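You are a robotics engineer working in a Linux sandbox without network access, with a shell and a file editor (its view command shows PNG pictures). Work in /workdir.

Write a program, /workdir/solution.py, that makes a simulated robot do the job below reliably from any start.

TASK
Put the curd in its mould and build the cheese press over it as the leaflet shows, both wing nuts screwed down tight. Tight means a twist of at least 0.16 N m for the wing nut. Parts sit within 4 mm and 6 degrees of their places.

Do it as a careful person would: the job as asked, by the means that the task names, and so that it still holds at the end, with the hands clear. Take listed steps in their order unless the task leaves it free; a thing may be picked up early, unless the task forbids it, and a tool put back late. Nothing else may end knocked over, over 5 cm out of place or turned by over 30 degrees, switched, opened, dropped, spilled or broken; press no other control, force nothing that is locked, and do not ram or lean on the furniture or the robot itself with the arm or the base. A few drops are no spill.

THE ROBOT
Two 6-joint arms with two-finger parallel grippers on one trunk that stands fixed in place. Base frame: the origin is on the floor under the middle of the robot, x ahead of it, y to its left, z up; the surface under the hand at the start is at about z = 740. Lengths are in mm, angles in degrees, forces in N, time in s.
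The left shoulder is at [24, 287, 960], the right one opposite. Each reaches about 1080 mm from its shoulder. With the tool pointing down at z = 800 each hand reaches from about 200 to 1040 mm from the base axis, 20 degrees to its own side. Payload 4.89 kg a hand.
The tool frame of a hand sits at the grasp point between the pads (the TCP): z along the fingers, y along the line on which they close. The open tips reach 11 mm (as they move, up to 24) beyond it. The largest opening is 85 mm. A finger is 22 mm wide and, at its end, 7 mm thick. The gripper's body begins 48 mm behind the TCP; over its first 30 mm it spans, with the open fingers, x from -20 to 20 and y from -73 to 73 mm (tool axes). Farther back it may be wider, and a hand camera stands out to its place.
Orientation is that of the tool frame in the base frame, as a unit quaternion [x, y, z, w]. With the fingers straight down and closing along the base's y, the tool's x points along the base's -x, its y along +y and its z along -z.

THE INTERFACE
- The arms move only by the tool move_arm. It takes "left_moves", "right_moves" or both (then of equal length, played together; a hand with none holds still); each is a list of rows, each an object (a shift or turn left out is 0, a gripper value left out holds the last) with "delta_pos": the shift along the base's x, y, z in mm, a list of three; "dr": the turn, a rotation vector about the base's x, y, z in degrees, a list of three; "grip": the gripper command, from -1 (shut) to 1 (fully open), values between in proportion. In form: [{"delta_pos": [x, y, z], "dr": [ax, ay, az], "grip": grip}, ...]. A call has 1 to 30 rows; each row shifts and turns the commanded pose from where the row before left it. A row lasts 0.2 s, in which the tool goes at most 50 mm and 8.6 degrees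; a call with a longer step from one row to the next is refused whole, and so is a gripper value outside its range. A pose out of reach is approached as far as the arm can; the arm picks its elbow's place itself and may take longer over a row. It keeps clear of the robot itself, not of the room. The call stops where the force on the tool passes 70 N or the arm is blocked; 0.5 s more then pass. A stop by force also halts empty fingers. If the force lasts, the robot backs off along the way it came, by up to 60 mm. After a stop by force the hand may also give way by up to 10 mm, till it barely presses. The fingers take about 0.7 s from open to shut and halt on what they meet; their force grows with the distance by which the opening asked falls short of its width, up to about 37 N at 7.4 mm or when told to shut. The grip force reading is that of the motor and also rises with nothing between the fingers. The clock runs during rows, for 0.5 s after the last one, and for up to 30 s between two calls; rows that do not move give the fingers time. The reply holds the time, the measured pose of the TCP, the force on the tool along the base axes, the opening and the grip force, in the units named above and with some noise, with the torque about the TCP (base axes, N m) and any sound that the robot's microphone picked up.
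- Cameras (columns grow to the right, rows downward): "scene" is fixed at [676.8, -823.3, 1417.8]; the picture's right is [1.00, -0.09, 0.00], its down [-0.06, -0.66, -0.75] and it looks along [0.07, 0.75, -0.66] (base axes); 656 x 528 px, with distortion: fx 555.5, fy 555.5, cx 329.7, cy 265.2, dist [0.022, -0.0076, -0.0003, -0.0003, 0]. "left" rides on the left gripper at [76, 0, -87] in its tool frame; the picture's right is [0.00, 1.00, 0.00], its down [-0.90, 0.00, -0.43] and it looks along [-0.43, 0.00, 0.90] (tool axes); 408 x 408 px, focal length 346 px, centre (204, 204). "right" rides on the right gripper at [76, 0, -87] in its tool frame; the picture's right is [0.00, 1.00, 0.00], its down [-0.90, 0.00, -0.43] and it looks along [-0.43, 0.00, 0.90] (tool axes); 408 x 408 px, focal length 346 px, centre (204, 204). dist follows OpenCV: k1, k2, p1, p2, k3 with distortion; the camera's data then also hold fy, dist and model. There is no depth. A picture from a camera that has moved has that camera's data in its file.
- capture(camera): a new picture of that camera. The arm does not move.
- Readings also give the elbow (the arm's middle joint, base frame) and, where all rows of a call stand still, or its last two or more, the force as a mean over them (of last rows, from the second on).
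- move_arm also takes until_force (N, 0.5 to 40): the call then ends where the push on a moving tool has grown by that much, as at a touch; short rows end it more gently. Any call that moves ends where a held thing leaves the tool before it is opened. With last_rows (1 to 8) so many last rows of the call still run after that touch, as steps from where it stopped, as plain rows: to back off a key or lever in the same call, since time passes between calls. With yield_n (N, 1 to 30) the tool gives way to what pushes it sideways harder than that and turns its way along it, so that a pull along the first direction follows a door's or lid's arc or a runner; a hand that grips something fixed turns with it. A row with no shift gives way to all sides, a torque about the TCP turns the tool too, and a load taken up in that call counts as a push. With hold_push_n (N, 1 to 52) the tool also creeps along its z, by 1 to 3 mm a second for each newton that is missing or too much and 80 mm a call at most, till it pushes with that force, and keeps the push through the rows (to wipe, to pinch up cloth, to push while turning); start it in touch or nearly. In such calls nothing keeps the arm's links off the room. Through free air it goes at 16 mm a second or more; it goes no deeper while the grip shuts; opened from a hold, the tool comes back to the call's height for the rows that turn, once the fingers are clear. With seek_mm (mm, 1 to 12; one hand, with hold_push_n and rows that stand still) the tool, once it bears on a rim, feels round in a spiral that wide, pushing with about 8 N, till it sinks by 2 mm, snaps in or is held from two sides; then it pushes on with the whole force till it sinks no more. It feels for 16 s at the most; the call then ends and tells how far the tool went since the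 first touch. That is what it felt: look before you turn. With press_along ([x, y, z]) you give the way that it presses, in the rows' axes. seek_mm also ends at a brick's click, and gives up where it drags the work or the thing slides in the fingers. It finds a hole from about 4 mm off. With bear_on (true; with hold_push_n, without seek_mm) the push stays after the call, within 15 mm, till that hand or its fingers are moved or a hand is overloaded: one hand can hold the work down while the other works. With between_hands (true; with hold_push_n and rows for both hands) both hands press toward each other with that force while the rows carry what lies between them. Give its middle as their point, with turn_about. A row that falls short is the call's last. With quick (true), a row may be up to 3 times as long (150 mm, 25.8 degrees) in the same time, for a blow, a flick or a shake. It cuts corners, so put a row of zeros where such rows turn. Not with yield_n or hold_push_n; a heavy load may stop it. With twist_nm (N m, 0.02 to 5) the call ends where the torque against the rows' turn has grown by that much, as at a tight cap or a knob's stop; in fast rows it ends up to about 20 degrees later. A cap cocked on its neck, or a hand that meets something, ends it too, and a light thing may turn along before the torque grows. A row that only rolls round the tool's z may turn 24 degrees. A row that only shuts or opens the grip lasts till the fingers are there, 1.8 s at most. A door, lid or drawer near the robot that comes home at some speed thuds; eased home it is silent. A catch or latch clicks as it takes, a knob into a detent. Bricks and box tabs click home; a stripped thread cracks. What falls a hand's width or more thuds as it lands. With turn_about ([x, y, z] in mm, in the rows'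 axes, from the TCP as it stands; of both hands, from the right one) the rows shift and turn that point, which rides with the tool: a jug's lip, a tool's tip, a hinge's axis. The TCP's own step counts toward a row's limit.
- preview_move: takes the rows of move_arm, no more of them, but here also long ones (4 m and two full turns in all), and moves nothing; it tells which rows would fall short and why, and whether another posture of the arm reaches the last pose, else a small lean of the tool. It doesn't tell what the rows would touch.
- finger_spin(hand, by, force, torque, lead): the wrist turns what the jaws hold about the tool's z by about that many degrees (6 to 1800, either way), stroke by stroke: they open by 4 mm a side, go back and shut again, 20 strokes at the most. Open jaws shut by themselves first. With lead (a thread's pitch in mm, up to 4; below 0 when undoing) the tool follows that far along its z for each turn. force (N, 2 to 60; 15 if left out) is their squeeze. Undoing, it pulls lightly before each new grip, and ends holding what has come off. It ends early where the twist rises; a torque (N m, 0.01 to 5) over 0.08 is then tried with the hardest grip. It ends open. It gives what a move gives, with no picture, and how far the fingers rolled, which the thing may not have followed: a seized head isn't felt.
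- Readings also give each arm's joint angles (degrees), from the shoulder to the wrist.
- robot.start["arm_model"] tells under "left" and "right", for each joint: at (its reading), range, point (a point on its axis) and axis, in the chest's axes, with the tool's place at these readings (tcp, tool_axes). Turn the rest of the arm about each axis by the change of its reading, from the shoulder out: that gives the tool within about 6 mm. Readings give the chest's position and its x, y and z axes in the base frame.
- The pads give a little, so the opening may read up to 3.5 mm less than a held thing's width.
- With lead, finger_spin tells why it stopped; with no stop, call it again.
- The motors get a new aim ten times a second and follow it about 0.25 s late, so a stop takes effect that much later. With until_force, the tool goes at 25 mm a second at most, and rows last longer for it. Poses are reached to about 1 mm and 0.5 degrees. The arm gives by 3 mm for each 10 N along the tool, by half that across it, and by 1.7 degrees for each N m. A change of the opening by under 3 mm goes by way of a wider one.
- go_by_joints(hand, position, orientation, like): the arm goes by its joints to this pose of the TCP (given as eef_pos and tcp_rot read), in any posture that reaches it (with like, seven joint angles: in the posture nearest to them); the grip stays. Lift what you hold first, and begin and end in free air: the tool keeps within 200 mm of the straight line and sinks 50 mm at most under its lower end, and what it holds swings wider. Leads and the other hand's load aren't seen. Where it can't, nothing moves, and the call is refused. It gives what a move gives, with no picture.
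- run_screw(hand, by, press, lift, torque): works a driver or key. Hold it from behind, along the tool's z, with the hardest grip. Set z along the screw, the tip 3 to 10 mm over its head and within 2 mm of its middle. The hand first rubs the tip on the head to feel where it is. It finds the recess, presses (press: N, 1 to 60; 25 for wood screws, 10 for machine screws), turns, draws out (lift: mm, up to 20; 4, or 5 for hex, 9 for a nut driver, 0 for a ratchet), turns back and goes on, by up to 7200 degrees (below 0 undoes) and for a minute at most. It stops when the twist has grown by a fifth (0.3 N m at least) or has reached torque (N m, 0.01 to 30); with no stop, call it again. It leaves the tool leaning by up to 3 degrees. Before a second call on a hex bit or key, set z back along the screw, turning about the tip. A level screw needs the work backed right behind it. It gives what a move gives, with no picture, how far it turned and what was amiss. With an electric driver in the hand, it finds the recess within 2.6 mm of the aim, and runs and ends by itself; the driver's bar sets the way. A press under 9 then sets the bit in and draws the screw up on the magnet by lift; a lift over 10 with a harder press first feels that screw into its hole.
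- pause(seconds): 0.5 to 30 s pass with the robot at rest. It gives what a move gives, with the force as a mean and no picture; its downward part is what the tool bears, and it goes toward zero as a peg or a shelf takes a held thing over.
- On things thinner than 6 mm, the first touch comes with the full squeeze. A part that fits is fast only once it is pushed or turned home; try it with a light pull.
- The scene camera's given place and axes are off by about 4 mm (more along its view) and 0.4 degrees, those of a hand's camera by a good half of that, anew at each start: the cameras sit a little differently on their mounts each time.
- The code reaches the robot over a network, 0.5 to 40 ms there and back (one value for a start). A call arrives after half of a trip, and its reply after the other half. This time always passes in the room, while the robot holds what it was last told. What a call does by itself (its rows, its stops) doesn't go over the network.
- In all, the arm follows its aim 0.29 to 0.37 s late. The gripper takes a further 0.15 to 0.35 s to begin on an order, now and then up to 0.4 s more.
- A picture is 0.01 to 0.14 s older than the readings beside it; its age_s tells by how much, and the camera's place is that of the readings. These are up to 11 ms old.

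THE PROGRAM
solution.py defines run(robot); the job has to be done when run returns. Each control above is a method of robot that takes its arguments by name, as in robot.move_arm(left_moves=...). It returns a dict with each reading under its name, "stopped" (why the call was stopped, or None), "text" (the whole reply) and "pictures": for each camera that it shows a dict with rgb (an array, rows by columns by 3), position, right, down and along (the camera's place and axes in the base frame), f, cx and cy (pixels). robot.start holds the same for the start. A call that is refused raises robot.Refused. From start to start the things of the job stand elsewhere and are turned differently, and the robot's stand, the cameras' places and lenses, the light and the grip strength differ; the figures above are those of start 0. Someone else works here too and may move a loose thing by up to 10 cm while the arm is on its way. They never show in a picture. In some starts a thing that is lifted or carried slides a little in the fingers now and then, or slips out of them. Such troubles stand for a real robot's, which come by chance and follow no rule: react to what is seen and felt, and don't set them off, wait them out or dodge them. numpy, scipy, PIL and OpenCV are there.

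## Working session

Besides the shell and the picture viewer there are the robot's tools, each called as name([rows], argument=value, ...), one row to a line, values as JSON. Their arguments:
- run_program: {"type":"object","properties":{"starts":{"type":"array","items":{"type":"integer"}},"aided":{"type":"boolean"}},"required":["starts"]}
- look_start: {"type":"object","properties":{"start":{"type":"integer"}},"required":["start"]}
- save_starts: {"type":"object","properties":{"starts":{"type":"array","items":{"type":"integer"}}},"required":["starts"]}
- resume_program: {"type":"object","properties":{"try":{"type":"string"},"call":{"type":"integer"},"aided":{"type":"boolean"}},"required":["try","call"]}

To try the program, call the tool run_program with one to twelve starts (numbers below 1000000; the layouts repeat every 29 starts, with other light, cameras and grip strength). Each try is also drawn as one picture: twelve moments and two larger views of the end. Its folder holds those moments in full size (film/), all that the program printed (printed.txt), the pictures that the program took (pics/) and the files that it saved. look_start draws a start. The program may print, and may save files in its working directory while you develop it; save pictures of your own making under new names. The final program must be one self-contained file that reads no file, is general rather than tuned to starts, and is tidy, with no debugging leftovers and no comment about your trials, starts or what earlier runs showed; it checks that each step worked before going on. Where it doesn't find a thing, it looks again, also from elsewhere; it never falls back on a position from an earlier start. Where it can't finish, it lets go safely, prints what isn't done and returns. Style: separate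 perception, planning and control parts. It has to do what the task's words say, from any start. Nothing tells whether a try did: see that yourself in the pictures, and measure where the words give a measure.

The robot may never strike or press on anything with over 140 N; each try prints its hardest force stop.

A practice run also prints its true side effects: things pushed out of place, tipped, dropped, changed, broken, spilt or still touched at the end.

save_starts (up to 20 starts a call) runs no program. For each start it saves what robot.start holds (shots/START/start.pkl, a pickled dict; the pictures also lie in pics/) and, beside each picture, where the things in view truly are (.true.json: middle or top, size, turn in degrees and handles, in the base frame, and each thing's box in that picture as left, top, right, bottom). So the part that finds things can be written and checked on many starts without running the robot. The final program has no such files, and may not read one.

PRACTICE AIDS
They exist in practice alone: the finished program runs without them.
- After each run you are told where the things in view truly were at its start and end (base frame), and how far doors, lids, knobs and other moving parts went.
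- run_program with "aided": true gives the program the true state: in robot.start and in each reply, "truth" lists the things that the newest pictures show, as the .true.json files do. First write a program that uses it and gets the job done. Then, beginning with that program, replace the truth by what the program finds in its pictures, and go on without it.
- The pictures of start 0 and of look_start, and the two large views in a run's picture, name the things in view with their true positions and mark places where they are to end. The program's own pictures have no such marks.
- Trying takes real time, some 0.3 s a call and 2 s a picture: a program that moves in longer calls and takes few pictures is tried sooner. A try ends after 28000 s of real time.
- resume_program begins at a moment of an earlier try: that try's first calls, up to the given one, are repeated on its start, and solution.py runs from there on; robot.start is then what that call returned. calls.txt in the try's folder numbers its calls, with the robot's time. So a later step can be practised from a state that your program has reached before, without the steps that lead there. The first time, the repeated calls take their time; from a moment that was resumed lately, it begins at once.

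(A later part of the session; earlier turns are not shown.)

```bash
cd /workdir && grep -n "> fill" runs/016_start24/log.txt | head -4; awk '/> fill pan/{f=1} f' runs/016_start24/log.txt | head -125 | sed 's/STOP stopped in row/STOP/; s/: the force on the tool changed.*//' | cut -c1-175
```

```text
92: 182.5 c86 > fill pan
124: 226.6 c112 > fill mould
159: 264.0 c140 > fill curd
 182.5 c86 > fill pan
 182.5 c86 > pinch pan w4/23 lean23
 190.2 c87    r n23 d[-191.8  -23.5  252.3] a139.9  -> [ 449.5 -480.5 1072.5] F[ 0.8 -0.3  0. ] M[-0.01, -0.01, 0.01] w85.2 g0.2  
 196.4 c88    l n22 d[ 172.7 -263.9 -256.9] a24.1  -> [623.6 218.  811.6] F[0.6 0.4 0. ] M[-0.01, 0.02, 0.04] w23.2 g0.1  
 197.4 c90   look v027 [623.5 218.4 811.6] F[0.2 0.8 0.4] M[0.01, 0.01, -0.03]
 197.4 c90   refit 0.0s pan q0.77 [631.7 145.1 750.5] z740.0 tilt0.0 yaw-7.1 | err[-0.3  1.1 -0.5] foot740.0 tilt0 yaw-96.0
 198.3 c91    l n1 d[-1.3 -0.8  0.4] a0.3  -> [622.4 216.6 811.7] F[-0.1  0.1 -0.2] M[0.0, 0.01, 0.01] w23.2 g0.1  
 199.1 c92    l n1 d[-0.5  0.5  0.4] a0.1  -> [621.9 217.3 812.8] F[ 0.4 -0.2 -0.3] M[0.02, 0.01, 0.02] w23.2 g0.0  
 202.2 c93    l n12 d[  2.2 -17.5 -42. ] a0.2 {'until_force': 5} -> [622.7 199.2 771.7] F[ 0.8 -0.5 -0.6] M[-0.01, 0.02, 0.02] w23.2 g0.1  
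 203.2 c95   look v028 [622.8 199.2 771.6] F[0.2 0.6 0.1] M[-0.02, -0.03, -0.01]
 203.2 c95   refit 0.0s pan q0.75 [631.5 144.8 750.5] z740.0 tilt0.0 yaw-4.8 | err[-0.5  0.8 -0.5] foot740.0 tilt0 yaw-96.0
 204.1 c96    l n1 d[-0.8  0.  -0.6] a1.7  -> [621.5 199.3 770.8] F[-0.2 -0.3 -0.5] M[-0.01, 0.03, 0.03] w23.2 g0.1  
 204.9 c97    l n1 d[ 0.1 -0.1 -0. ] a0.6  -> [621.6 199.2 770.9] F[0.3 0.5 0.2] M[0.05, 0.0, 0.01] w23.2 g0.1  
 206.1 c98    l n1 d[0. 0. 0.] a0.0  -> [621.8 199.5 771.6] F[ 0.8 -0.7  2. ] M[-0.28, 0.04, 0.0] w5.1 g19.8  
 207.6 c99    l n4 d[ 0.  0. 15.] a0.0 {'until_force': 12.0} -> [621.8 199.3 785.1] F[ 0.   0.1 -0.3] M[0.04, 0.02, 0.0] w4.1 g19.4  
 207.6 c99 > put_on  pan
 212.9 c100    l n23 d[ 124.7 -205.5   47.7] a21.1  -> [746.8  -5.2 833.1] F[-0.3  0.8 -1.3] M[0.04, 0.03, 0.0] w4.1 g19.2  
 213.9 c102   look v029 [746.7  -5.1 833.1] F[-0.6  0.  -0.5] M[0.03, -0.01, 0.02]
 213.9 c102   refit_held 0.1s pan q0.90 [736.1 -56.1 809.7] z799.3 tilt4.0 yaw-9.3 | err[0.1 0.9 0.7] foot794.0 tilt4 yaw-118.0
 213.9 c102   refit 0.0s base q0.66 [736.3 -61.1 850. ] z740.0 tilt0.0 yaw38.4 | err[ 0.3 -1.1  0. ] foot740.0 tilt0 yaw39.0
 215.9 c103    l n6 d[  2.6  -3.9 -21.9] a4.7 {'until_force': 3.0} -> [747.9 -10.1 810.3] F[-0.4 -0.3 -0.9] M[0.05, 0.01, -0.03] w4.1 g19.2  
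 216.8 c104    l n1 d[1.  0.8 0.6] a0.1  -> [749.5  -9.  810.9] F[ 0.4 -0.5 -0.4] M[0.03, 0.0, -0.02] w4.1 g19.2  
 216.8 c104 > lower  pan
 218.2 c105    l n2 d[ 0.   0.  -7.8] a0.0 {'until_force': 3.0} -> [749.5  -8.7 804.5] F[-0.1 -0.5  1.1] M[0.0, -0.01, 0.03] w4.1 g19.4 STOP 2 (left hand)
 220.7 c107    l n1 d[ 0.   0.  -2.9] a0.0 {'until_force': 3.0} -> [749.4  -8.7 804.5] F[ 0.5 -0.2  0.6] M[0.01, -0.03, -0.01] w4.1 g19.2 STOP 1 (left hand)
 224.1 c109    l n1 d[0. 0. 0.] a0.0  -> [749.4  -8.7 804.6] F[-0.2  0.5  0. ] M[0.03, -0.04, -0.01] w14.2 g0.0  
 225.6 c110    l n4 d[ 4.9 19.8 40.1] a0.0  -> [754.7  10.3 844.3] F[ 0.1 -1.1 -0.5] M[0.0, -0.03, 0.01] w14.2 g0.1  
 225.6 c110 > check_seated  pan pan
 226.6 c112   look v030 [754.7  10.3 844.2] F[ 0.2 -0.1 -0.3] M[0.04, -0.01, 0.0]
 226.6 c112   refit 0.0s base q0.61 [737.  -61.1 850. ] z740.0 tilt0.0 yaw38.3 | err[ 1.  -1.1  0. ] foot740.0 tilt0 yaw39.0
 226.6 c112   refit 0.0s pan q0.87 [736.3 -61.3 784.5] z774.0 tilt0.0 yaw-12.4 | err[ 0.3  0.7 -0.5] foot774.0 tilt0 yaw-120.0
 226.6 c112 ## The pan is in its place.
 226.6 c112 > fill mould
 226.6 c112 > pinch mould w69/85 lean0
 232.0 c113    l n17 d[-246.6  131.8   -0.8] a27.0  -> [508.1 144.3 844.7] F[-0.1  0.1 -0.5] M[0.02, 0.0, 0.03] w84.9 g0.2  
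 233.0 c115   look v031 [508.2 144.2 844.8] F[ 0.6 -0.2 -0.3] M[0.03, -0.02, 0.0]
 233.0 c115   refit 0.0s mould q0.77 [508.9 141.6 777. ] z740.0 tilt0.0 yaw-1.6 | err[-0.1 -0.4 -0. ] foot740.0 tilt0 yaw-119.0
 233.9 c116    l n1 d[ 0.5 -1.8 -0.9] a1.5  -> [508.7 142.2 843.9] F[0.2 0.6 0.2] M[0.0, 0.02, -0.01] w84.9 g0.1  
 237.0 c117    l n12 d[  0.2  -0.6 -45.5] a0.6 {'until_force': 5} -> [509.5 140.6 797.2] F[-0.4  0.  -0.5] M[0.01, 0.05, 0.0] w84.9 g0.0  
 238.0 c119   look v032 [509.3 140.7 797.3] F[-0.7 -0.2  0.3] M[-0.02, -0.03, -0.01]
 238.0 c119   refit 0.0s mould q0.80 [509.1 141.7 777. ] z740.0 tilt0.0 yaw2.6 | err[ 0.1 -0.3  0. ] foot740.0 tilt0 yaw-119.0
 238.9 c120    l n1 d[-0.2  0.7  0.8] a2.8  -> [508.9 141.4 798.2] F[-0.3 -0.1 -0.3] M[0.0, -0.03, 0.03] w84.9 g0.1  
 239.8 c121    l n1 d[0.1 0.2 0.2] a1.1  -> [509.5 141.9 798. ] F[-1.   0.7  0.5] M[0.0, 0.04, 0.0] w84.9 g0.0  
 241.6 c122    l n1 d[0. 0. 0.] a0.0  -> [509.5 141.9 798.1] F[-0.4  0.6  0.1] M[-0.04, -0.03, -0.02] w68.5 g21.8  
 243.1 c123    l n4 d[ 0.  0. 15.] a0.0 {'until_force': 12.0} -> [508.3 141.6 813.5] F[ 0.4 -0.3 -0.9] M[-0.01, 0.02, 0.01] w68.5 g22.2  
 243.1 c123 > put_on  mould
 248.2 c124    l n21 d[ 229.  -202.8   64.5] a9.1  -> [735.9 -59.5 875.8] F[ 0.4  0.4 -1.2] M[0.0, -0.02, 0.02] w68.5 g22.0  
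 249.2 c126   look v033 [736.  -59.4 875.7] F[-0.4 -0.8 -0.2] M[0.02, 0.0, 0.03]
 249.2 c126   refit_held 0.1s mould q0.79 [735.6 -59.2 854.5] z817.5 tilt0.3 yaw-21.4 | err[ 0.6 -0.2 -0.5] foot817.0 tilt1 yaw-127.0
 249.2 c126   refit 0.0s base q0.91 [735.2 -59.8 850. ] z740.0 tilt0.0 yaw38.7 | err[-0.8  0.2  0. ] foot740.0 tilt0 yaw39.0
 250.9 c127    l n5 d[ -0.5  -0.5 -18.5] a0.4 {'until_force': 3.0} -> [736.6 -60.8 858.2] F[-0.6  0.2 -1.2] M[0.0, -0.01, 0.03] w68.5 g21.9  
 251.7 c128    l n1 d[-0.8  0.6 -0.7] a0.2  -> [736.  -59.9 858.4] F[-1.2  0.  -0.2] M[0.01, -0.01, 0.01] w68.5 g21.9  
 252.6 c129    l n1 d[-0.3  0.  -0.9] a0.2  -> [735.3 -60.6 857.1] F[-0.8 -0.7 -0.5] M[-0.03, -0.02, -0.01] w68.5 g22.5  
 253.4 c130    l n1 d[0.2 0.5 0. ] a0.2  -> [735.5 -60.6 856.8] F[-0.6  0.3 -0.6] M[-0.02, 0.0, 0.01] w68.5 g22.2  
 254.2 c131    l n1 d[0.  0.5 0.3] a0.2  -> [735.3 -60.6 857.7] F[-0.5  0.4 -0.6] M[0.01, 0.0, -0.01] w68.5 g21.6  
 255.1 c132    l n1 d[ 0.2  0.5 -0.4] a0.3  -> [735.6 -59.4 858.3] F[ 1.   0.5 -0.1] M[-0.03, 0.0, 0.02] w68.5 g21.0  
 255.9 c133    l n1 d[-0.1 -0.3 -0.8] a0.2  -> [735.6 -59.6 857.8] F[ 0.2  0.3 -1.2] M[0.0, -0.01, 0.02] w68.5 g21.5  
 255.9 c133 > lower  mould
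 257.2 c134    l n3 d[ 0.   0.  -8.6] a0.0 {'until_force': 3.0} -> [734.9 -60.  847.9] F[-0.4  0.1 -1.5] M[-0.01, 0.01, -0.01] w68.5 g21.6  
 258.8 c135    l n4 d[  0.    0.  -14.2] a0.0 {'until_force': 3.0} -> [735.1 -59.9 836.3] F[ 0.2 -0.2  1.6] M[0.0, -0.01, 0.01] w68.5 g21.4 STOP 4 (left hand)
 261.6 c137    l n1 d[0. 0. 0.] a0.0  -> [735.1 -59.9 836.3] F[-0.1 -0.4 -0.4] M[-0.01, 0.01, 0.0] w78.7 g0.0  
 263.0 c138    l n4 d[ 0.1 -0.2 45. ] a0.0  -> [735.3 -60.9 881.3] F[ 0.  -0.3  0.2] M[-0.02, 0.0, 0.01] w78.7 g0.0  
 263.0 c138 > check_seated  mould mould
 264.0 c140   look v034 [735.2 -60.8 881.1] F[-0.3  0.3 -0.6] M[0.0, -0.02, 0.0]
 264.0 c140   refit 0.0s base q0.89 [735.1 -60.  850. ] z740.0 tilt0.0 yaw38.7 | err[-0.9  0.   0. ] foot740.0 tilt0 yaw39.0
 264.0 c140   refit 0.0s mould q0.79 [734.2 -59.8 815. ] z778.0 tilt0.0 yaw-21.1 | err[0.2 0.2 0. ] foot778.0 tilt0 yaw-127.0
 264.0 c140 ## The mould is in its place.
 264.0 c140 > fill curd
 264.0 c140 > pinch curd w57/76 lean0
 270.0 c141    l n22 d[107.5 353.1 -43.6] a24.5  -> [842.4 294.7 836.8] F[1. 0. 0.] M[0.0, -0.02, 0.01] w76.1 g0.1  
 271.0 c143   look v035 [842.3 294.6 836.8] F[-0.6 -0.4  0. ] M[0.0, 0.0, 0.03]
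 271.0 c143   refit 0.0s curd q0.83 [842.9 292.2 767. ] z740.0 tilt0.0 yaw0.9 | err[-0.1  0.2  0. ] foot740.0 tilt0 yaw-151.0
 271.9 c144    l n1 d[ 0.4 -1.7  0.5] a1.7  -> [842.9 292.  837.3] F[ 0.5 -0.5 -0.2] M[-0.02, 0.0, 0.02] w76.1 g0.2  
 272.7 c145    l n1 d[-0.   0.1  0.1] a0.6  -> [842.9 292.  837.2] F[0.6 0.1 0.5] M[-0.03, -0.01, 0.02] w76.1 g0.1  
 275.7 c146    l n12 d[ -0.    0.2 -44.7] a0.3 {'until_force': 5} -> [844.6 292.6 793.1] F[-0.3  0.2 -0.3] M[0.01, 0.0, 0.0] w76.1 g0.1  
 276.7 c148   look v036 [844.6 292.6 793.2] F[0.1 0.6 0.5] M[-0.02, 0.02, -0.02]
 276.7 c148   refit 0.0s curd q0.88 [843.  292.2 767. ] z740.0 tilt0.0 yaw-1.5 | err[-0.   0.2  0. ] foot740.0 tilt0 yaw-151.0
 277.6 c149    l n1 d[-1.2 -0.3 -0.5] a1.6  -> [842.9 291.9 793. ] F[ 0.  -0.1  0.5] M[-0.02, 0.02, -0.03] w76.1 g0.0  
 278.5 c150    l n1 d[ 0.   0.2 -0.4] a0.4  -> [842.9 291.9 792.9] F[-1.1  0.5 -0.1] M[0.02, 0.0, -0.02] w76.1 g0.1  
 279.3 c151    l n1 d[ 0.   0.2 -0.3] a0.4  -> [842.6 292.6 792.4] F[0.9 0.4 0.4] M[-0.03, 0.0, -0.04] w76.1 g0.1  
 281.4 c152    l n1 d[0. 0. 0.] a0.0  -> [842.8 292.6 792.6] F[ 0.  -0.6 -1. ] M[0.0, 0.0, -0.02] w56.3 g21.7  
 282.8 c153    l n4 d[ 0.  0. 15.] a0.0 {'until_force': 12.0} -> [843.  292.2 807.7] F[ 0.   0.7 -1.2] M[0.0, -0.02, 0.02] w56.3 g21.8  
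 282.8 c153 > put_on  curd
 288.7 c154    l n25 d[-109.2 -351.9  120.7] a19.4  -> [733.7 -60.7 930.3] F[-0.3  0.2 -1.3] M[0.02, 0.0, 0.03] w56.3 g22.3  
 289.7 c156   look v037 [733.7 -60.9 930.4] F[ 0.1  0.3 -0.9] M[0.01, -0.01, -0.01]
 289.7 c156   refit_held 0.1s curd q0.88 [734.1 -61.2 904.9] z877.9 tilt0.3 yaw-21.2 | err[ 0.1 -0.2 -0.1] foot877.0 tilt1 yaw-171.0
 289.7 c156   refit 0.0s base q0.90 [735.2 -59.9 850. ] z740.0 tilt0.0 yaw38.7 | err[-0.8  0.1  0. ] foot740.0 tilt0 yaw39.0
 289.7 c156   refit 0.0s mould q0.75 [734.3 -59.8 815. ] z778.0 tilt0.0 yaw-21.3 | err[0.3 0.2 0. ] foot778.0 tilt0 yaw-127.0
 291.6 c157    l n6 d[  0.2   1.2 -22.9] a0.3 {'until_force': 3.0} -> [732.7 -58.5 905.8] F[ 0.4  0.2 -0.9] M[0.02, -0.03, -0.02] w56.3 g21.5  
 292.5 c158    l n1 d[ 0.9 -0.8  1.2] a0.1  -> [732.9 -59.7 906.1] F[ 0.2  0.9 -1.6] M[0.02, 0.0, 0.01] w56.3 g21.6  
 293.3 c159    l n1 d[0.7 0.  1. ] a0.1  -> [734.9 -59.9 907.6] F[-0.7 -0.5 -1. ] M[0.0, 0.01, 0.01] w56.3 g22.2  
 294.1 c160    l n1 d[-0.7  0.2 -0.1] a0.1  -> [734.6 -59.  907.1] F[-0.3 -0.5 -1.6] M[0.01, -0.01, -0.01] w56.3 g22.2  
 295.0 c161    l n1 d[-0.5 -0.5  0.3] a0.1  -> [733.4 -59.3 907.7] F[ 0.6  0.  -1.6] M[0.0, -0.01, -0.03] w56.3 g21.8  
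 295.8 c162    l n1 d[ 0.4 -0.3 -0.1] a0.2  -> [734.2 -60.  907.3] F[ 0.6 -0.6 -0.4] M[-0.01, -0.02, -0.04] w56.3 g21.4  
 295.8 c162 > lower  curd
 296.9 c163    l n2 d[ 0.   0.  -7.8] a0.0 {'until_force': 3.0} -> [734.3 -60.2 899. ] F[ 0.8  0.1 -1. ] M[-0.02, 0.01, 0.02] w56.3 g21.9  
 298.9 c164    l n7 d[  0.   0. -25.] a0.0 {'until_force': 3.0} -> [733.8 -60.3 874.1] F[-0.7 -0.1 -1.4] M[0.01, -0.01, 0.01] w56.3 g22.2  
 300.2 c165    l n1 d[0. 0. 0.] a0.0  -> [733.8 -60.2 874.2] F[ 0.3 -0.6  0.8] M[0.01, 0.04, -0.04] w66.9 g0.1  
 301.6 c166    l n4 d[ 0.1 -0.1 45. ] a0.0  -> [733.3 -59.2 918.8] F[ 0.1 -0.4 -1.2] M[-0.02, -0.02, 0.02] w66.9 g0.1  
 301.6 c166 > check_seated  curd curd
 302.6 c168   look v038 [733.3 -59.2 918.7] F[1.2 0.  0.5] M[0.03, -0.02, -0.02]
 302.6 c168   refit 0.0s base q0.88 [735.2 -59.7 850. ] z740.0 tilt0.0 yaw38.8 | err[-0.8  0.3 -0. ] foot740.0 tilt0 yaw39.0
 302.6 c168   refit 0.0s curd q0.33 [734.3 -60.3 809. ] z782.0 tilt0.0 yaw-22.2 | err[ 0.3 -0.3 -0. ] foot782.0 tilt0 yaw-169.0
 302.6 c168 > inspect curd
 309.4 c169    l n30 d[-269.8  513.5  151.3] a20.2  -> [ 462.9  452.4 1071.3] F[-0.1  0.1 -0.4] M[-0.01, 0.01, -0.05] w66.9 g0.1  
 310.7 c170    l n3 d[-13.5  25.7   0. ] a1.0  -> [ 450.2  478.3 1069.2] F[-0.1 -0.1  0.2] M[-0.02, 0.03, -0.01] w66.9 g0.0  
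 317.4 c171    r n30 d[ 284.1  416.9 -108.8] a80.0  -> [733.1 -62.  962.1] F[0.3 0.4 0.2] M[0.01, 0.0, 0.01] w85.2 g0.0  
 318.4 c172    r n2 d[  0.    0.  -73.3] a0.0  -> [735.7 -62.6 887.6] F[-0.6  0.6 -0.5] M[0.01, -0.01, -0.05] w85.2 g0.0  
 319.4 c174   look v039 [735.6 -62.7 887.5] F[0.4 0.6 0.6] M[-0.01, -0.03, -0.01]
 322.9 c175    r n14 d[-5.3  3.1  2.8] a79.7  -> [728.5 -59.4 893.2] F[-0.4  0.2 -1.2] M[-0.02, 0.0, 0.0] w85.2 g0.1  
 323.9 c177   look v040 [728.5 -59.4 893.4] F[-0.9  0.2  0.8] M[0.02, 0.02, 0.02]
 328.4 c178    r n19 d[ 6.5  3.7 -3.1] a100.1  -> [737.9 -55.1 890.5] F[0.7 0.4 0. ] M[-0.01, -0.04, -0.02] w85.2 g0.1  
 329.4 c180   look v041 [737.9 -55.2 890.6] F[ 0.6  0.3 -0.7] M[0.0, 0.0, 0.0]
 329.4 c180   recognise 1.6s curd q0.31 [737.8 -57.1 814.2] z787.2 tilt0.0 yaw126.8 | err[3.8 2.9 5.2] foot782.0 tilt0 yaw-169.0
 329.4 c180 ## The curd is not to be seen in its place.
 329.4 c180 > search curd 
 334.5 c181    r n14 d[-63.   32.5 139.4] a67.9  -> [ 673.2  -24.3 1028.8] F[-0.1  0.4 -0.9] M[-0.02, -0.01, 0.0] w85.2 g0.1  
 335.5 c183   look v042 [ 673.2  -24.4 1028.7] F[-0.3  0.6  0.2] M[0.0, 0.01, 0.01]
 338.6 c184    r n12 d[ -0.6 -68.2   1.3] a60.2  -> [ 672.5  -91.1 1030.8] F[-0.7 -0.2 -0.8] M[0.02, -0.01, -0.03] w85.2 g0.1  
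 339.6 c186   look v043 [ 672.5  -91.  1030.8] F[ 0.1 -0.4 -0.2] M[0.01, -0.01, 0.0]
 342.6 c187    r n12 d[ 59.5 -38.6  -0.8] a60.1  -> [ 731.7 -130.6 1029.9] F[-0.5 -0.6 -0.4] M[-0.01, 0.06, -0.01] w85.2 g0.0  
 343.6 c189   look v044 [ 731.5 -130.4 1029.9] F[ 0.3 -0.4 -0.6] M[0.04, 0.02, -0.02]
 343.6 c189 > inspect curd
 346.0 c190    r n6 d[ 34.7  16.1 -55.2] a11.6  -> [ 764.8 -113.   972.7] F[ 0.1 -0.1 -0.8] M[-0.01, 0.01, 0.01] w85.2 g0.0  
 347.0 c192   look v045 [ 764.8 -113.1  972.8] F[ 0.  -0.5 -0.3] M[-0.02, -0.01, 0.0]
```

```bash
cd /workdir && ls && wc -l src/*.py && cat mk.sh && ls runs | tail -20
```

```text
dev.py
explib.py
geo.py
mk.sh
mont.py
pics
runs
shots
solution.py
src
start0
tmp
truth.py
   168 src/a_head.py
   156 src/b_cat.py
   240 src/c_see.py
   260 src/c_tfind.py
   443 src/d_plan.py
    43 src/devarm.py
    62 src/devtail.py
   108 src/e_arm.py
   495 src/f_job.py
    92 src/kin.py
    77 src/t1.py
    19 src/t2.py
    40 src/t3.py
    34 src/t4.py
    25 src/t5.py
  2262 total
#!/bin/bash
# mk.sh [dev] : assembles solution.py
cd /workdir && cat src/[a-f]_*.py > solution.py && { [ "$1" = dev ] && cat src/devtail.py >> solution.py; python3 -c "import ast;ast.parse(open('solution.py').read())" && wc -l solution.py; }
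014_start1
014_start10
014_start12
014_start13
014_start14
014_start2
014_start4
014_start5
014_start6
014_start7
014_start8
014_start9
015_start0
015_start17
015_start24
015_start3
016_start20
016_start24
016_start25
016_start53
```

```bash
cd /workdir && cat src/f_job.py
```

```text
SURVEY = [(545, 150), (790, 150), (790, 430), (545, 430)]  # for the left arm; mirrored for the right
SURVEY_HEIGHT = 1070.0
TIGHT = 0.24  # N m, half as much again as the task asks
TRIES = 9


class Job:
    """Finds the parts and builds the press, mending what goes wrong on the way."""

    def __init__(self, robot):
        self.arms = {arm.link: arm for arm in (Arm(robot, "left"), Arm(robot, "right"))}
        self.seats = leaflet()
        self.bench = None
        self.missing = []
        self.tight = []
        self.setbacks = 0

    def do(self):
        self.survey()
        self.persist(self.bring_base_within_reach)
        for seat in self.seats:
            self.persist(self.fill, seat)
            print(f"The {seat.kind.name} is in its place.")
        self.persist(self.tighten)

    def persist(self, step, *arguments):
        """Repeats a step till it tells that it is done, setting things right after each mishap."""
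        self.setbacks = 0
        for _ in range(TRIES):
            try:
                self.recover()
                if step(*arguments):
                    return
            except Mishap as mishap:
                print(f"{mishap}.")
                self.setbacks += 1
        raise Stuck("a step has failed too often")

    def recover(self):
        """Empties the hands and finds whatever is no longer where it was."""
        self.empty_hands()
        while self.missing:
            thing = self.missing[0]
            if thing in self.bench.things:
                self.bench.things.remove(thing)
            self.update(thing, self.search(thing.kind, thing.middle))
            self.bench.things.append(self.missing.pop(0))

    def empty_hands(self):
        for arm in self.arms.values():
            if arm.load:
                arm.pause()
                self.missing += [arm.load] * (arm.load not in self.missing)
                if arm.opening < 1.5 or arm.feel(shifted(arm.tool, 25 * UP), 2 * FIRM):
                    self.let_go(arm, arm.grasp.opening)
                    continue
                arm.grasp.start = arm.load.pose
                goal = plan_rest(self.bench, arm.load, arm.grasp, arm.link)
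                if goal is None:
                    raise Stuck(f"there is no room to put the {arm.load.kind.name} down")
                self.set_down(arm, goal)

    def lose(self, thing, why):
        """Notes that a thing has to be looked for, and gives the mishap to raise."""
        self.missing.append(thing)
        return Mishap(f"The {thing.kind.name} {why}")

    @property
    def base(self):
        return self.bench.all_of(BASE)[0]

    @property
    def built(self):
        return [seat.part for seat in self.seats if seat.part]

    @property
    def loose(self):
        return [thing for thing in self.bench.things
                if thing.kind in GRIPS and thing.kind is not BASE and thing not in self.built]

    @property
    def sure(self):
        """The grade from which a sighting is believed; less is asked after each setback."""
        return max(0.35, 0.5 - 0.03 * self.setbacks)

    # Getting about

    def travel(self, arm, goal, opening=None):
        for other in self.arms.values():
            if other is not arm:
                self.park(other)
        self.go(arm, goal, opening)

    def go(self, arm, goal, opening):
        floor = TABLE + (45 if arm.load else 100) + 10 * self.setbacks
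        if self.bench and self.bench.all_of(BASE):
            route = plan_route(self.bench, arm.link, arm.tool, goal,
                               max(arm.opening, opening or 0), floor, arm.load)
        else:
            route = plan_high_route(arm.link, arm.tool, goal)
        arm.follow(route, opening)

    def park(self, arm):
        spot_aside = pose(down(0), (450, 480 * arm.link.side, SURVEY_HEIGHT))
        if np.abs(arm.tool - spot_aside).max() > 20:
            self.go(arm, spot_aside, None)

    # Finding things

    def views_from(self, arm, tools):
        views = []
        for tool in tools:
            self.travel(arm, arm.link.drawn_in(tool), WIDE_OPEN)
            views.append(arm.look())
        return views

    def sweep(self, number):
        """Pictures of the whole table; each further sweep takes them from other places and sides."""
        turn, shift = [(0, (20, 20)), (70, (-50, 70)), (-70, (40, -70))][number]
        views = []
        for link, arm in self.arms.items():
            views += self.views_from(arm, [
                pose(down(turn), (x + shift[0] * bool(number), link.side * y + shift[1], SURVEY_HEIGHT))
                for x, y in SURVEY])
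        return views

    def survey(self):
        """Makes the map of the bench, and fits the cameras' mounts to the things on it."""
        wanted = {kind: 1 for kind in (BASE, BOARD, SAUCER, PAN, MOULD, CURD, FOLLOWER, PUSHER)}
        wanted.update({BAR: 2, WASHER: 2})
        views = self.sweep(0)
        for arm in self.arms.values():
            own = [view for view in views if view.camera is arm.camera]
            arm.camera.learn_colour(own)
            find_pads(own[0])
        bench = self.bench = Bench(views)
        bench.enter_standing(wanted, views)
        for number in (1, 2):
            if any(len(bench.all_of(kind)) < wanted[kind] for kind in wanted if kind is not WASHER):
                views += self.sweep(number)
                bench.enter_standing(wanted, views)
        if not bench.all_of(BASE):
            raise Stuck("the base is nowhere to be seen")
        bench.enter_fixtures(views)
        near = []
        for link, arm in self.arms.items():
            near += self.views_from(arm, plan_calibration(link, self.base))
        fit([thing for thing in bench.things if thing.kind is not PEG], views + near, RESTING,
            bench.things, spans=(5, 4, 3, 3, 2, 2), cameras=[arm.camera for arm in self.arms.values()])
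        for kind in dict.fromkeys(seat.kind for seat in self.seats):
            while len(bench.all_of(kind)) < sum(seat.kind is kind for seat in self.seats):
                bench.things.append(self.search(kind, views=views))

    def inspect(self, guess):
        """The thing near a guess, as pictures from several sides show it."""
        plans = {link: plan_views(self.bench, link, guess) for link in self.arms}
        link = min(plans, key=lambda link: apart(link.shoulder, guess.middle) - 300 * len(plans[link]))
        views = self.views_from(self.arms[link], plans[link])
        return recognise(guess, views, self.bench.things) if views else Thing(guess.kind, guess.pose)

    def lookouts(self, near, views):
        """Sets of pictures to search in: those at hand, from around a point, and of the whole table."""
        if views:
            yield views
        if near is not None:
            link = min(self.arms, key=lambda link: apart(link.shoulder, near))
            yield self.views_from(self.arms[link], plan_lookouts(link, near))
        for number in range(3):
            yield self.sweep(number)

    def search(self, kind, near=None, views=None):
        """A thing of this kind that the map doesn't hold yet."""
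        finds = []
        for pictures in self.lookouts(near, views):
            for guess in self.bench.fresh_guesses(kind, pictures)[:3]:
                thing = self.inspect(guess)
                if not self.bench.is_taken(thing):
                    finds.append(thing)
                    if thing.quality > self.sure + 0.08:
                        return thing
        best = max(finds, key=lambda thing: thing.quality, default=None)
        if best is None or best.quality < self.sure - 0.05:
            raise Stuck(f"a {kind.name} is nowhere to be seen")
        return best

    def update(self, thing, seen):
        """Takes over a thing's new pose; what is built on the base goes along with it."""
        if thing.kind is BASE:
            ends = [seen.pose, seen.pose @ pose(spin(UP, 180))]
            seen.pose = max(ends, key=lambda end: end[:3, 0] @ thing.pose[:3, 0])
            for part in self.built:
                part.pose = seen.pose @ inverse(thing.pose) @ part.pose
        thing.pose, thing.quality = seen.pose, seen.quality

    def confirm(self, thing, view):
        """Whether the view shows the thing about where it should be; if so, its pose is corrected."""
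        seen = refit(thing, [view], self.bench.things)
        if seen.quality > self.sure - 0.12 * (thing.kind is BASE):
            self.update(thing, seen)
        return thing.pose is seen.pose

    # Handling things

    def reach_round(self, arm, tool):
        """Brings the open fingers in from where they stand ready, and tells whether they got there."""
        arm.settle(backed(tool, APPROACH), 0.9)
        arm.feel(tool, 5)
        return np.linalg.norm(arm.tool[:3, 3] - tool[:3, 3]) < 4

    def pinch(self, thing, grasp):
        """Closes a hand on the thing, looking twice on the way in that it is still there."""
        arm, alike = self.arms[grasp.link], inverse(thing.pose) @ grasp.start

        def tool():
            return thing.pose @ alike @ grasp.hold

        self.travel(arm, backed(tool(), APPROACH), grasp.opening)
        if not self.confirm(thing, arm.look()):
            raise self.lose(thing, "is no longer where it was")
        self.bench.failed_grasps.append(tool())
        if not (self.reach_round(arm, tool()) and self.confirm(thing, arm.look())):
            arm.back_off()
            raise self.lose(thing, "is not between the fingers")
        arm.settle(tool(), 0.7)
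        miss = place(inverse(arm.tool), tool()[:3, 3])
        arm.open_to(0)
        if not arm.is_pinching(grasp.width):
            self.let_go(arm, grasp.opening)
            raise self.lose(thing, "did not sit right in the fingers")
        self.bench.failed_grasps.pop()
        grasp.hold = grasp.hold @ pose(position=-miss * [1, 0, 1] * (thing.kind is not PAN))
        return arm

    def pick_up(self, thing, grasp):
        arm = self.pinch(thing, grasp)
        arm.load, arm.grasp = thing, grasp
        if arm.feel(shifted(arm.tool, 15 * UP), 2 * FIRM):
            raise Mishap(f"The {thing.kind.name} does not come away")
        return arm

    def let_go(self, arm, opening):
        arm.open_to(opening)
        arm.back_off()

    def check_hold(self, arm, view):
        """Whether the view shows how the load sits in the fingers; if so, the grasp is corrected."""
        seen = refit_held(arm.load, view, self.bench.things)
        if seen.quality > self.sure - 0.1:
            arm.load.pose, arm.grasp.hold = seen.pose, inverse(seen.pose) @ arm.tool
        return arm.load.pose is seen.pose

    def sink(self, arm, level, force):
        """Lowers the load straight down to a level, and tells whether it has touched before that."""
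        return arm.feel(shifted(arm.tool, UP * (TABLE + level - arm.load.pose[2, 3])), force)

    def set_down(self, arm, goal):
        """Puts the load on the table, where it then has to be looked at afresh."""
        thing, grasp = arm.load, arm.grasp
        self.travel(arm, shifted(goal @ grasp.hold, 30 * UP))
        self.check_hold(arm, arm.look())
        arm.settle(shifted(goal @ grasp.hold, 25 * UP), 1.5)
        arm.feel(shifted(arm.tool, -30 * UP), LIGHT)
        self.missing += [thing] * (thing not in self.missing)
        self.let_go(arm, grasp.opening)
        seen = self.inspect_again(thing)
        if seen.quality > self.sure + 0.08:
            self.update(thing, seen)
            self.missing.remove(thing)

    def inspect_again(self, thing):
        self.bench.things.remove(thing)
        try:
            return self.inspect(Thing(thing.kind, levelled(thing.pose, thing.middle)))
        finally:
            self.bench.things.append(thing)

    def lay_out(self, thing, avoided=()):
        """Moves a part to open table, handy for the arm that will build it in; tells whether it could."""
        seat = next(seat for seat in self.seats if seat.kind is thing.kind and not seat.part)
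        able = self.able(seat) or {link: apart(link.shoulder, self.base.middle) for link in self.arms}
        plan = plan_laying_out(self.bench, self.arms, thing, min(able, key=able.get), avoided)
        if plan:
            self.set_down(self.pick_up(thing, plan[0]), plan[1])
        return bool(plan)

    # Building

    def bring_base_within_reach(self):
        """Draws the base nearer by one of its rods, if a hand can't get over the other."""
        base = self.base
        plan = plan_drag(self.bench, self.arms, base, self.loose)
        if plan is None:
            raise Stuck("the base is out of reach")
        shift, in_the_way = plan
        if not shift.any():
            return True
        if in_the_way:
            if not any(self.lay_out(thing, sweep_of(base, shift)) for thing in in_the_way):
                raise self.lose(in_the_way[0], "is in the way of the base")
            return False
        plan = plan_plain_grasp(self.bench, dict.fromkeys(self.arms, 0), base)
        if plan is None:
            raise Stuck("the base is out of reach")
        arm = self.pinch(base, plan[1])
        arm.feel(shifted(arm.tool, shift), 25)
        self.let_go(arm, plan[1].opening)
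        base.pose = shifted(base.pose, shift)
        self.missing.append(base)
        return False

    def target(self, seat):
        """The pose of the part in its seat."""
        centre = next((part for part in self.built if part.kind is seat.centred_on), self.base)
        x, y, _ = place(centre.pose, (seat.x, 0, 0))
        return pose(self.base.pose[:3, :3], (x, y, TABLE + seat.level))

    def able(self, seat):
        return builders(self.bench, self.arms, seat, self.target(seat), self.built)

    def fetch(self, seat):
        """Picks up a part as it is built in and gives the arm; or moves one to make that possible."""
        able, loose = self.able(seat), self.loose
        if not able:
            raise Stuck(f"no hand can reach the place of the {seat.kind.name}")
        plans = {part: plan_plain_grasp(self.bench, able, part) for part in loose if part.kind is seat.kind}
        parts = sorted(plans, key=lambda part: (plans[part] or [100])[0] + 20 * len(burdens(part, loose)))
        part = parts[0]
        movers = burdens(part, loose)
        if not plans[part]:
            movers += parts + [other for other in loose if other not in parts and other.gap(part, 40) < 40]
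        if any(self.lay_out(mover) for mover in movers):
            return None
        if not plans[part]:
            raise self.lose(part, "lies where no hand can take it")
        return self.pick_up(part, plans[part][1])

    def fill(self, seat):
        """Brings a part to its seat, and tells whether it has got that far."""
        arm = self.fetch(seat)
        if arm is None:
            return False
        part = arm.load
        if not any(self.put_on(arm, seat) for _ in range(4)):
            raise Mishap(f"The {seat.kind.name} would not go into its place")
        if seat.kind is NUT:
            seat.part = part
            self.screw(arm, seat, seat.level + 1.5)
            return True
        self.let_go(arm, arm.grasp.width + 10)
        self.check_seated(arm, part, seat)
        seat.part = part
        return True

    def put_on(self, arm, seat):
        """One go at bringing the load from above into its seat; tells whether it is there."""
        part, grasp = arm.load, arm.grasp
        seating = seatings(self.bench, arm.link, seat, self.target(seat), grasp.hold, self.built + [part])
        if seating is None:
            raise Mishap(f"The {seat.kind.name} sits badly in the fingers")

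        def tool_at(level):
            goal = self.target(seat) @ pose(spin(UP, seating[1]))
            return shifted(goal @ grasp.hold, UP * (level - seat.level))

        self.travel(arm, tool_at(seat.entry + 24))
        view = arm.look()
        if not self.check_hold(arm, view):
            raise Mishap(f"The {seat.kind.name} has shifted in the fingers")
        if not self.confirm(self.base, view):
            raise self.lose(self.base, "is no longer where it was")
        if seat.centred_on is MOULD:
            self.confirm(self.built[1], view)
        if not arm.feel(tool_at(seat.entry + 3), LIGHT):
            arm.settle(tool_at(seat.entry + 3), 0.35 if seat.on_rod else 0.6)
            if self.start_nut(arm, seat) if seat.kind is NUT else self.lower(arm, seat):
                return True
        if self.sink(arm, seat.entry + 15, 2 * FIRM):
            raise Mishap(f"The {seat.kind.name} is jammed")
        return False

    def lower(self, arm, seat):
        """Lets the load down past its entry, and tells whether it has got as far as it should."""
        if self.sink(arm, seat.entry - 5, LIGHT) and seat.on_rod:
            arm.seek()
        level = max(seat.level, seat.tips_above - lowest(arm.grasp.hold, arm.grasp.width))
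        rests = level == seat.level and not seat.x
        self.sink(arm, level - 3 * rests + 0.5, FIRM if seat.on_rod else LIGHT)
        if arm.load.pose[2, 3] - TABLE > level + 2.5:
            self.check_hold(arm, arm.look())
        return arm.load.pose[2, 3] - TABLE < level + 2.5

    def check_seated(self, arm, part, seat):
        """Makes sure by eye that the part sits in its place."""
        def is_seated():
            off = part.pose[:3, 3] - self.target(seat)[:3, 3]
            return apart(off, (0, 0)) < 3 and abs(off[2]) < 3 + 4 * bool(seat.x) and part.tilt < 5

        view = arm.look()
        self.confirm(self.base, view)
        part.pose = pose(levelled(part.pose, part.middle)[:3, :3], self.target(seat)[:3, 3])
        if self.confirm(part, view) and is_seated():
            return
        seen = self.inspect_again(part)
        if seen.quality < self.sure - 0.1:
            raise self.lose(part, "is not to be seen in its place")
        self.update(part, seen)
        if not is_seated():
            raise Mishap(f"The {part.kind.name} is off its place")

    def start_nut(self, arm, seat):
        """Turns the nut on the rod's tip, and tells by a light pull whether the thread has caught."""
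        self.sink(arm, seat.entry - 5, LIGHT)
        for _ in range(3):
            arm.roll(90, 16, hold_push_n=4)
        on_rod = arm.tool
        if not arm.feel(shifted(on_rod, 4 * UP), LIGHT):
            return False
        arm.play(rows_between(arm.tool, on_rod, 4))
        arm.load = None
        return True

    def screw(self, arm, seat, level):
        """Turns the nut between the fingers by half turns, down to a level or till it is tight,
        and lets go of it. Gives the angle that it has turned."""
        nut, hold, total = seat.part, TURNING_HOLD, 0.0
        while nut.pose[2, 3] - TABLE > level and seat not in self.tight:
            if arm.link.turn_left(arm.tool) < 150:
                arm.open_to(TURNING_OPENING)
                arm.roll(-180, 23, sink=arm.tool[2, 3] - (nut.pose @ hold)[2, 3])
                arm.open_to(0)
            if not arm.is_pinching(GRIPS[NUT][0].width):
                self.let_go(arm, TURNING_OPENING)
                raise Mishap("The wing nut did not sit right in the fingers")
            before = arm.link.turn_left(arm.tool)
            stroke, free = min(180, before), nut.pose[2, 3] - TABLE > seat.level + 2
            stopped = arm.roll(stroke, 23 if free else 10, PITCH * stroke / 360, twist_nm=TIGHT)
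            stroke = before - arm.link.turn_left(arm.tool)
            nut.pose = nut.pose @ pose(spin(UP, -stroke), (0, 0, -PITCH * stroke / 360))
            total += stroke
            if stopped and self.bear_on(arm):
                self.tight.append(seat)
        self.let_go(arm, TURNING_OPENING)
        return total

    def bear_on(self, arm):
        """Leans on the nut a little further, and tells whether it holds against the twist."""
        for _ in range(6):
            arm.pause()
            if arm.twist > 0.85 * TIGHT:
                print(f"A wing nut holds against {arm.twist:.2f} N m.")
                return True
            arm.roll(min(2, arm.link.turn_left(arm.tool)), 2)
        return False

    def tighten(self):
        """Turns the two nuts in turn, so that the bars stay level, till neither gives any more."""
        nuts = [seat for seat in self.seats if seat.kind is NUT]
        for seat in nuts * 8:
            if seat not in self.tight:
                grasp = plan_turning_grasp(self.bench, self.arms, seat.part, self.built)
                if grasp is None:
                    raise Stuck("no hand can reach a wing nut")
                arm, alike = self.arms[grasp.link], inverse(seat.part.pose) @ grasp.start
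                self.travel(arm, backed(grasp.start @ grasp.hold, APPROACH), grasp.opening)
                if not self.confirm(self.base, arm.look()):
                    raise self.lose(self.base, "is no longer where it was")
                if not self.reach_round(arm, seat.part.pose @ alike @ grasp.hold):
                    arm.back_off()
                    raise Mishap("The fingers have met the wing nut")
                arm.open_to(0)
                if self.screw(arm, seat, seat.part.pose[2, 3] - TABLE - 2 * PITCH + 0.1) > 90:
                    self.tight = [other for other in self.tight if other is seat]
        return len(self.tight) == len(nuts)

    def finish(self):
        """Takes the hands clear, and tells what is left undone."""
        for step in [self.empty_hands] + [lambda arm=arm: self.park(arm) for arm in self.arms.values()]:
            try:
                step()
            except (Mishap, Stuck) as trouble:
                print(f"While clearing the hands: {trouble}.")
        undone = [f"fitting a {seat.kind.name}" for seat in self.seats if not seat.part]
        undone += ["tightening a wing nut"] * (2 - len(self.tight))
        print("Not done: " + ", ".join(undone) + "." if undone else "The press is built and tight.")


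def run(robot):
    job = Job(robot)
    try:
        job.do()
    except (Mishap, Stuck, robot.Refused) as reason:
        print(f"The job has to stop: {reason}.")
    job.finish()
```

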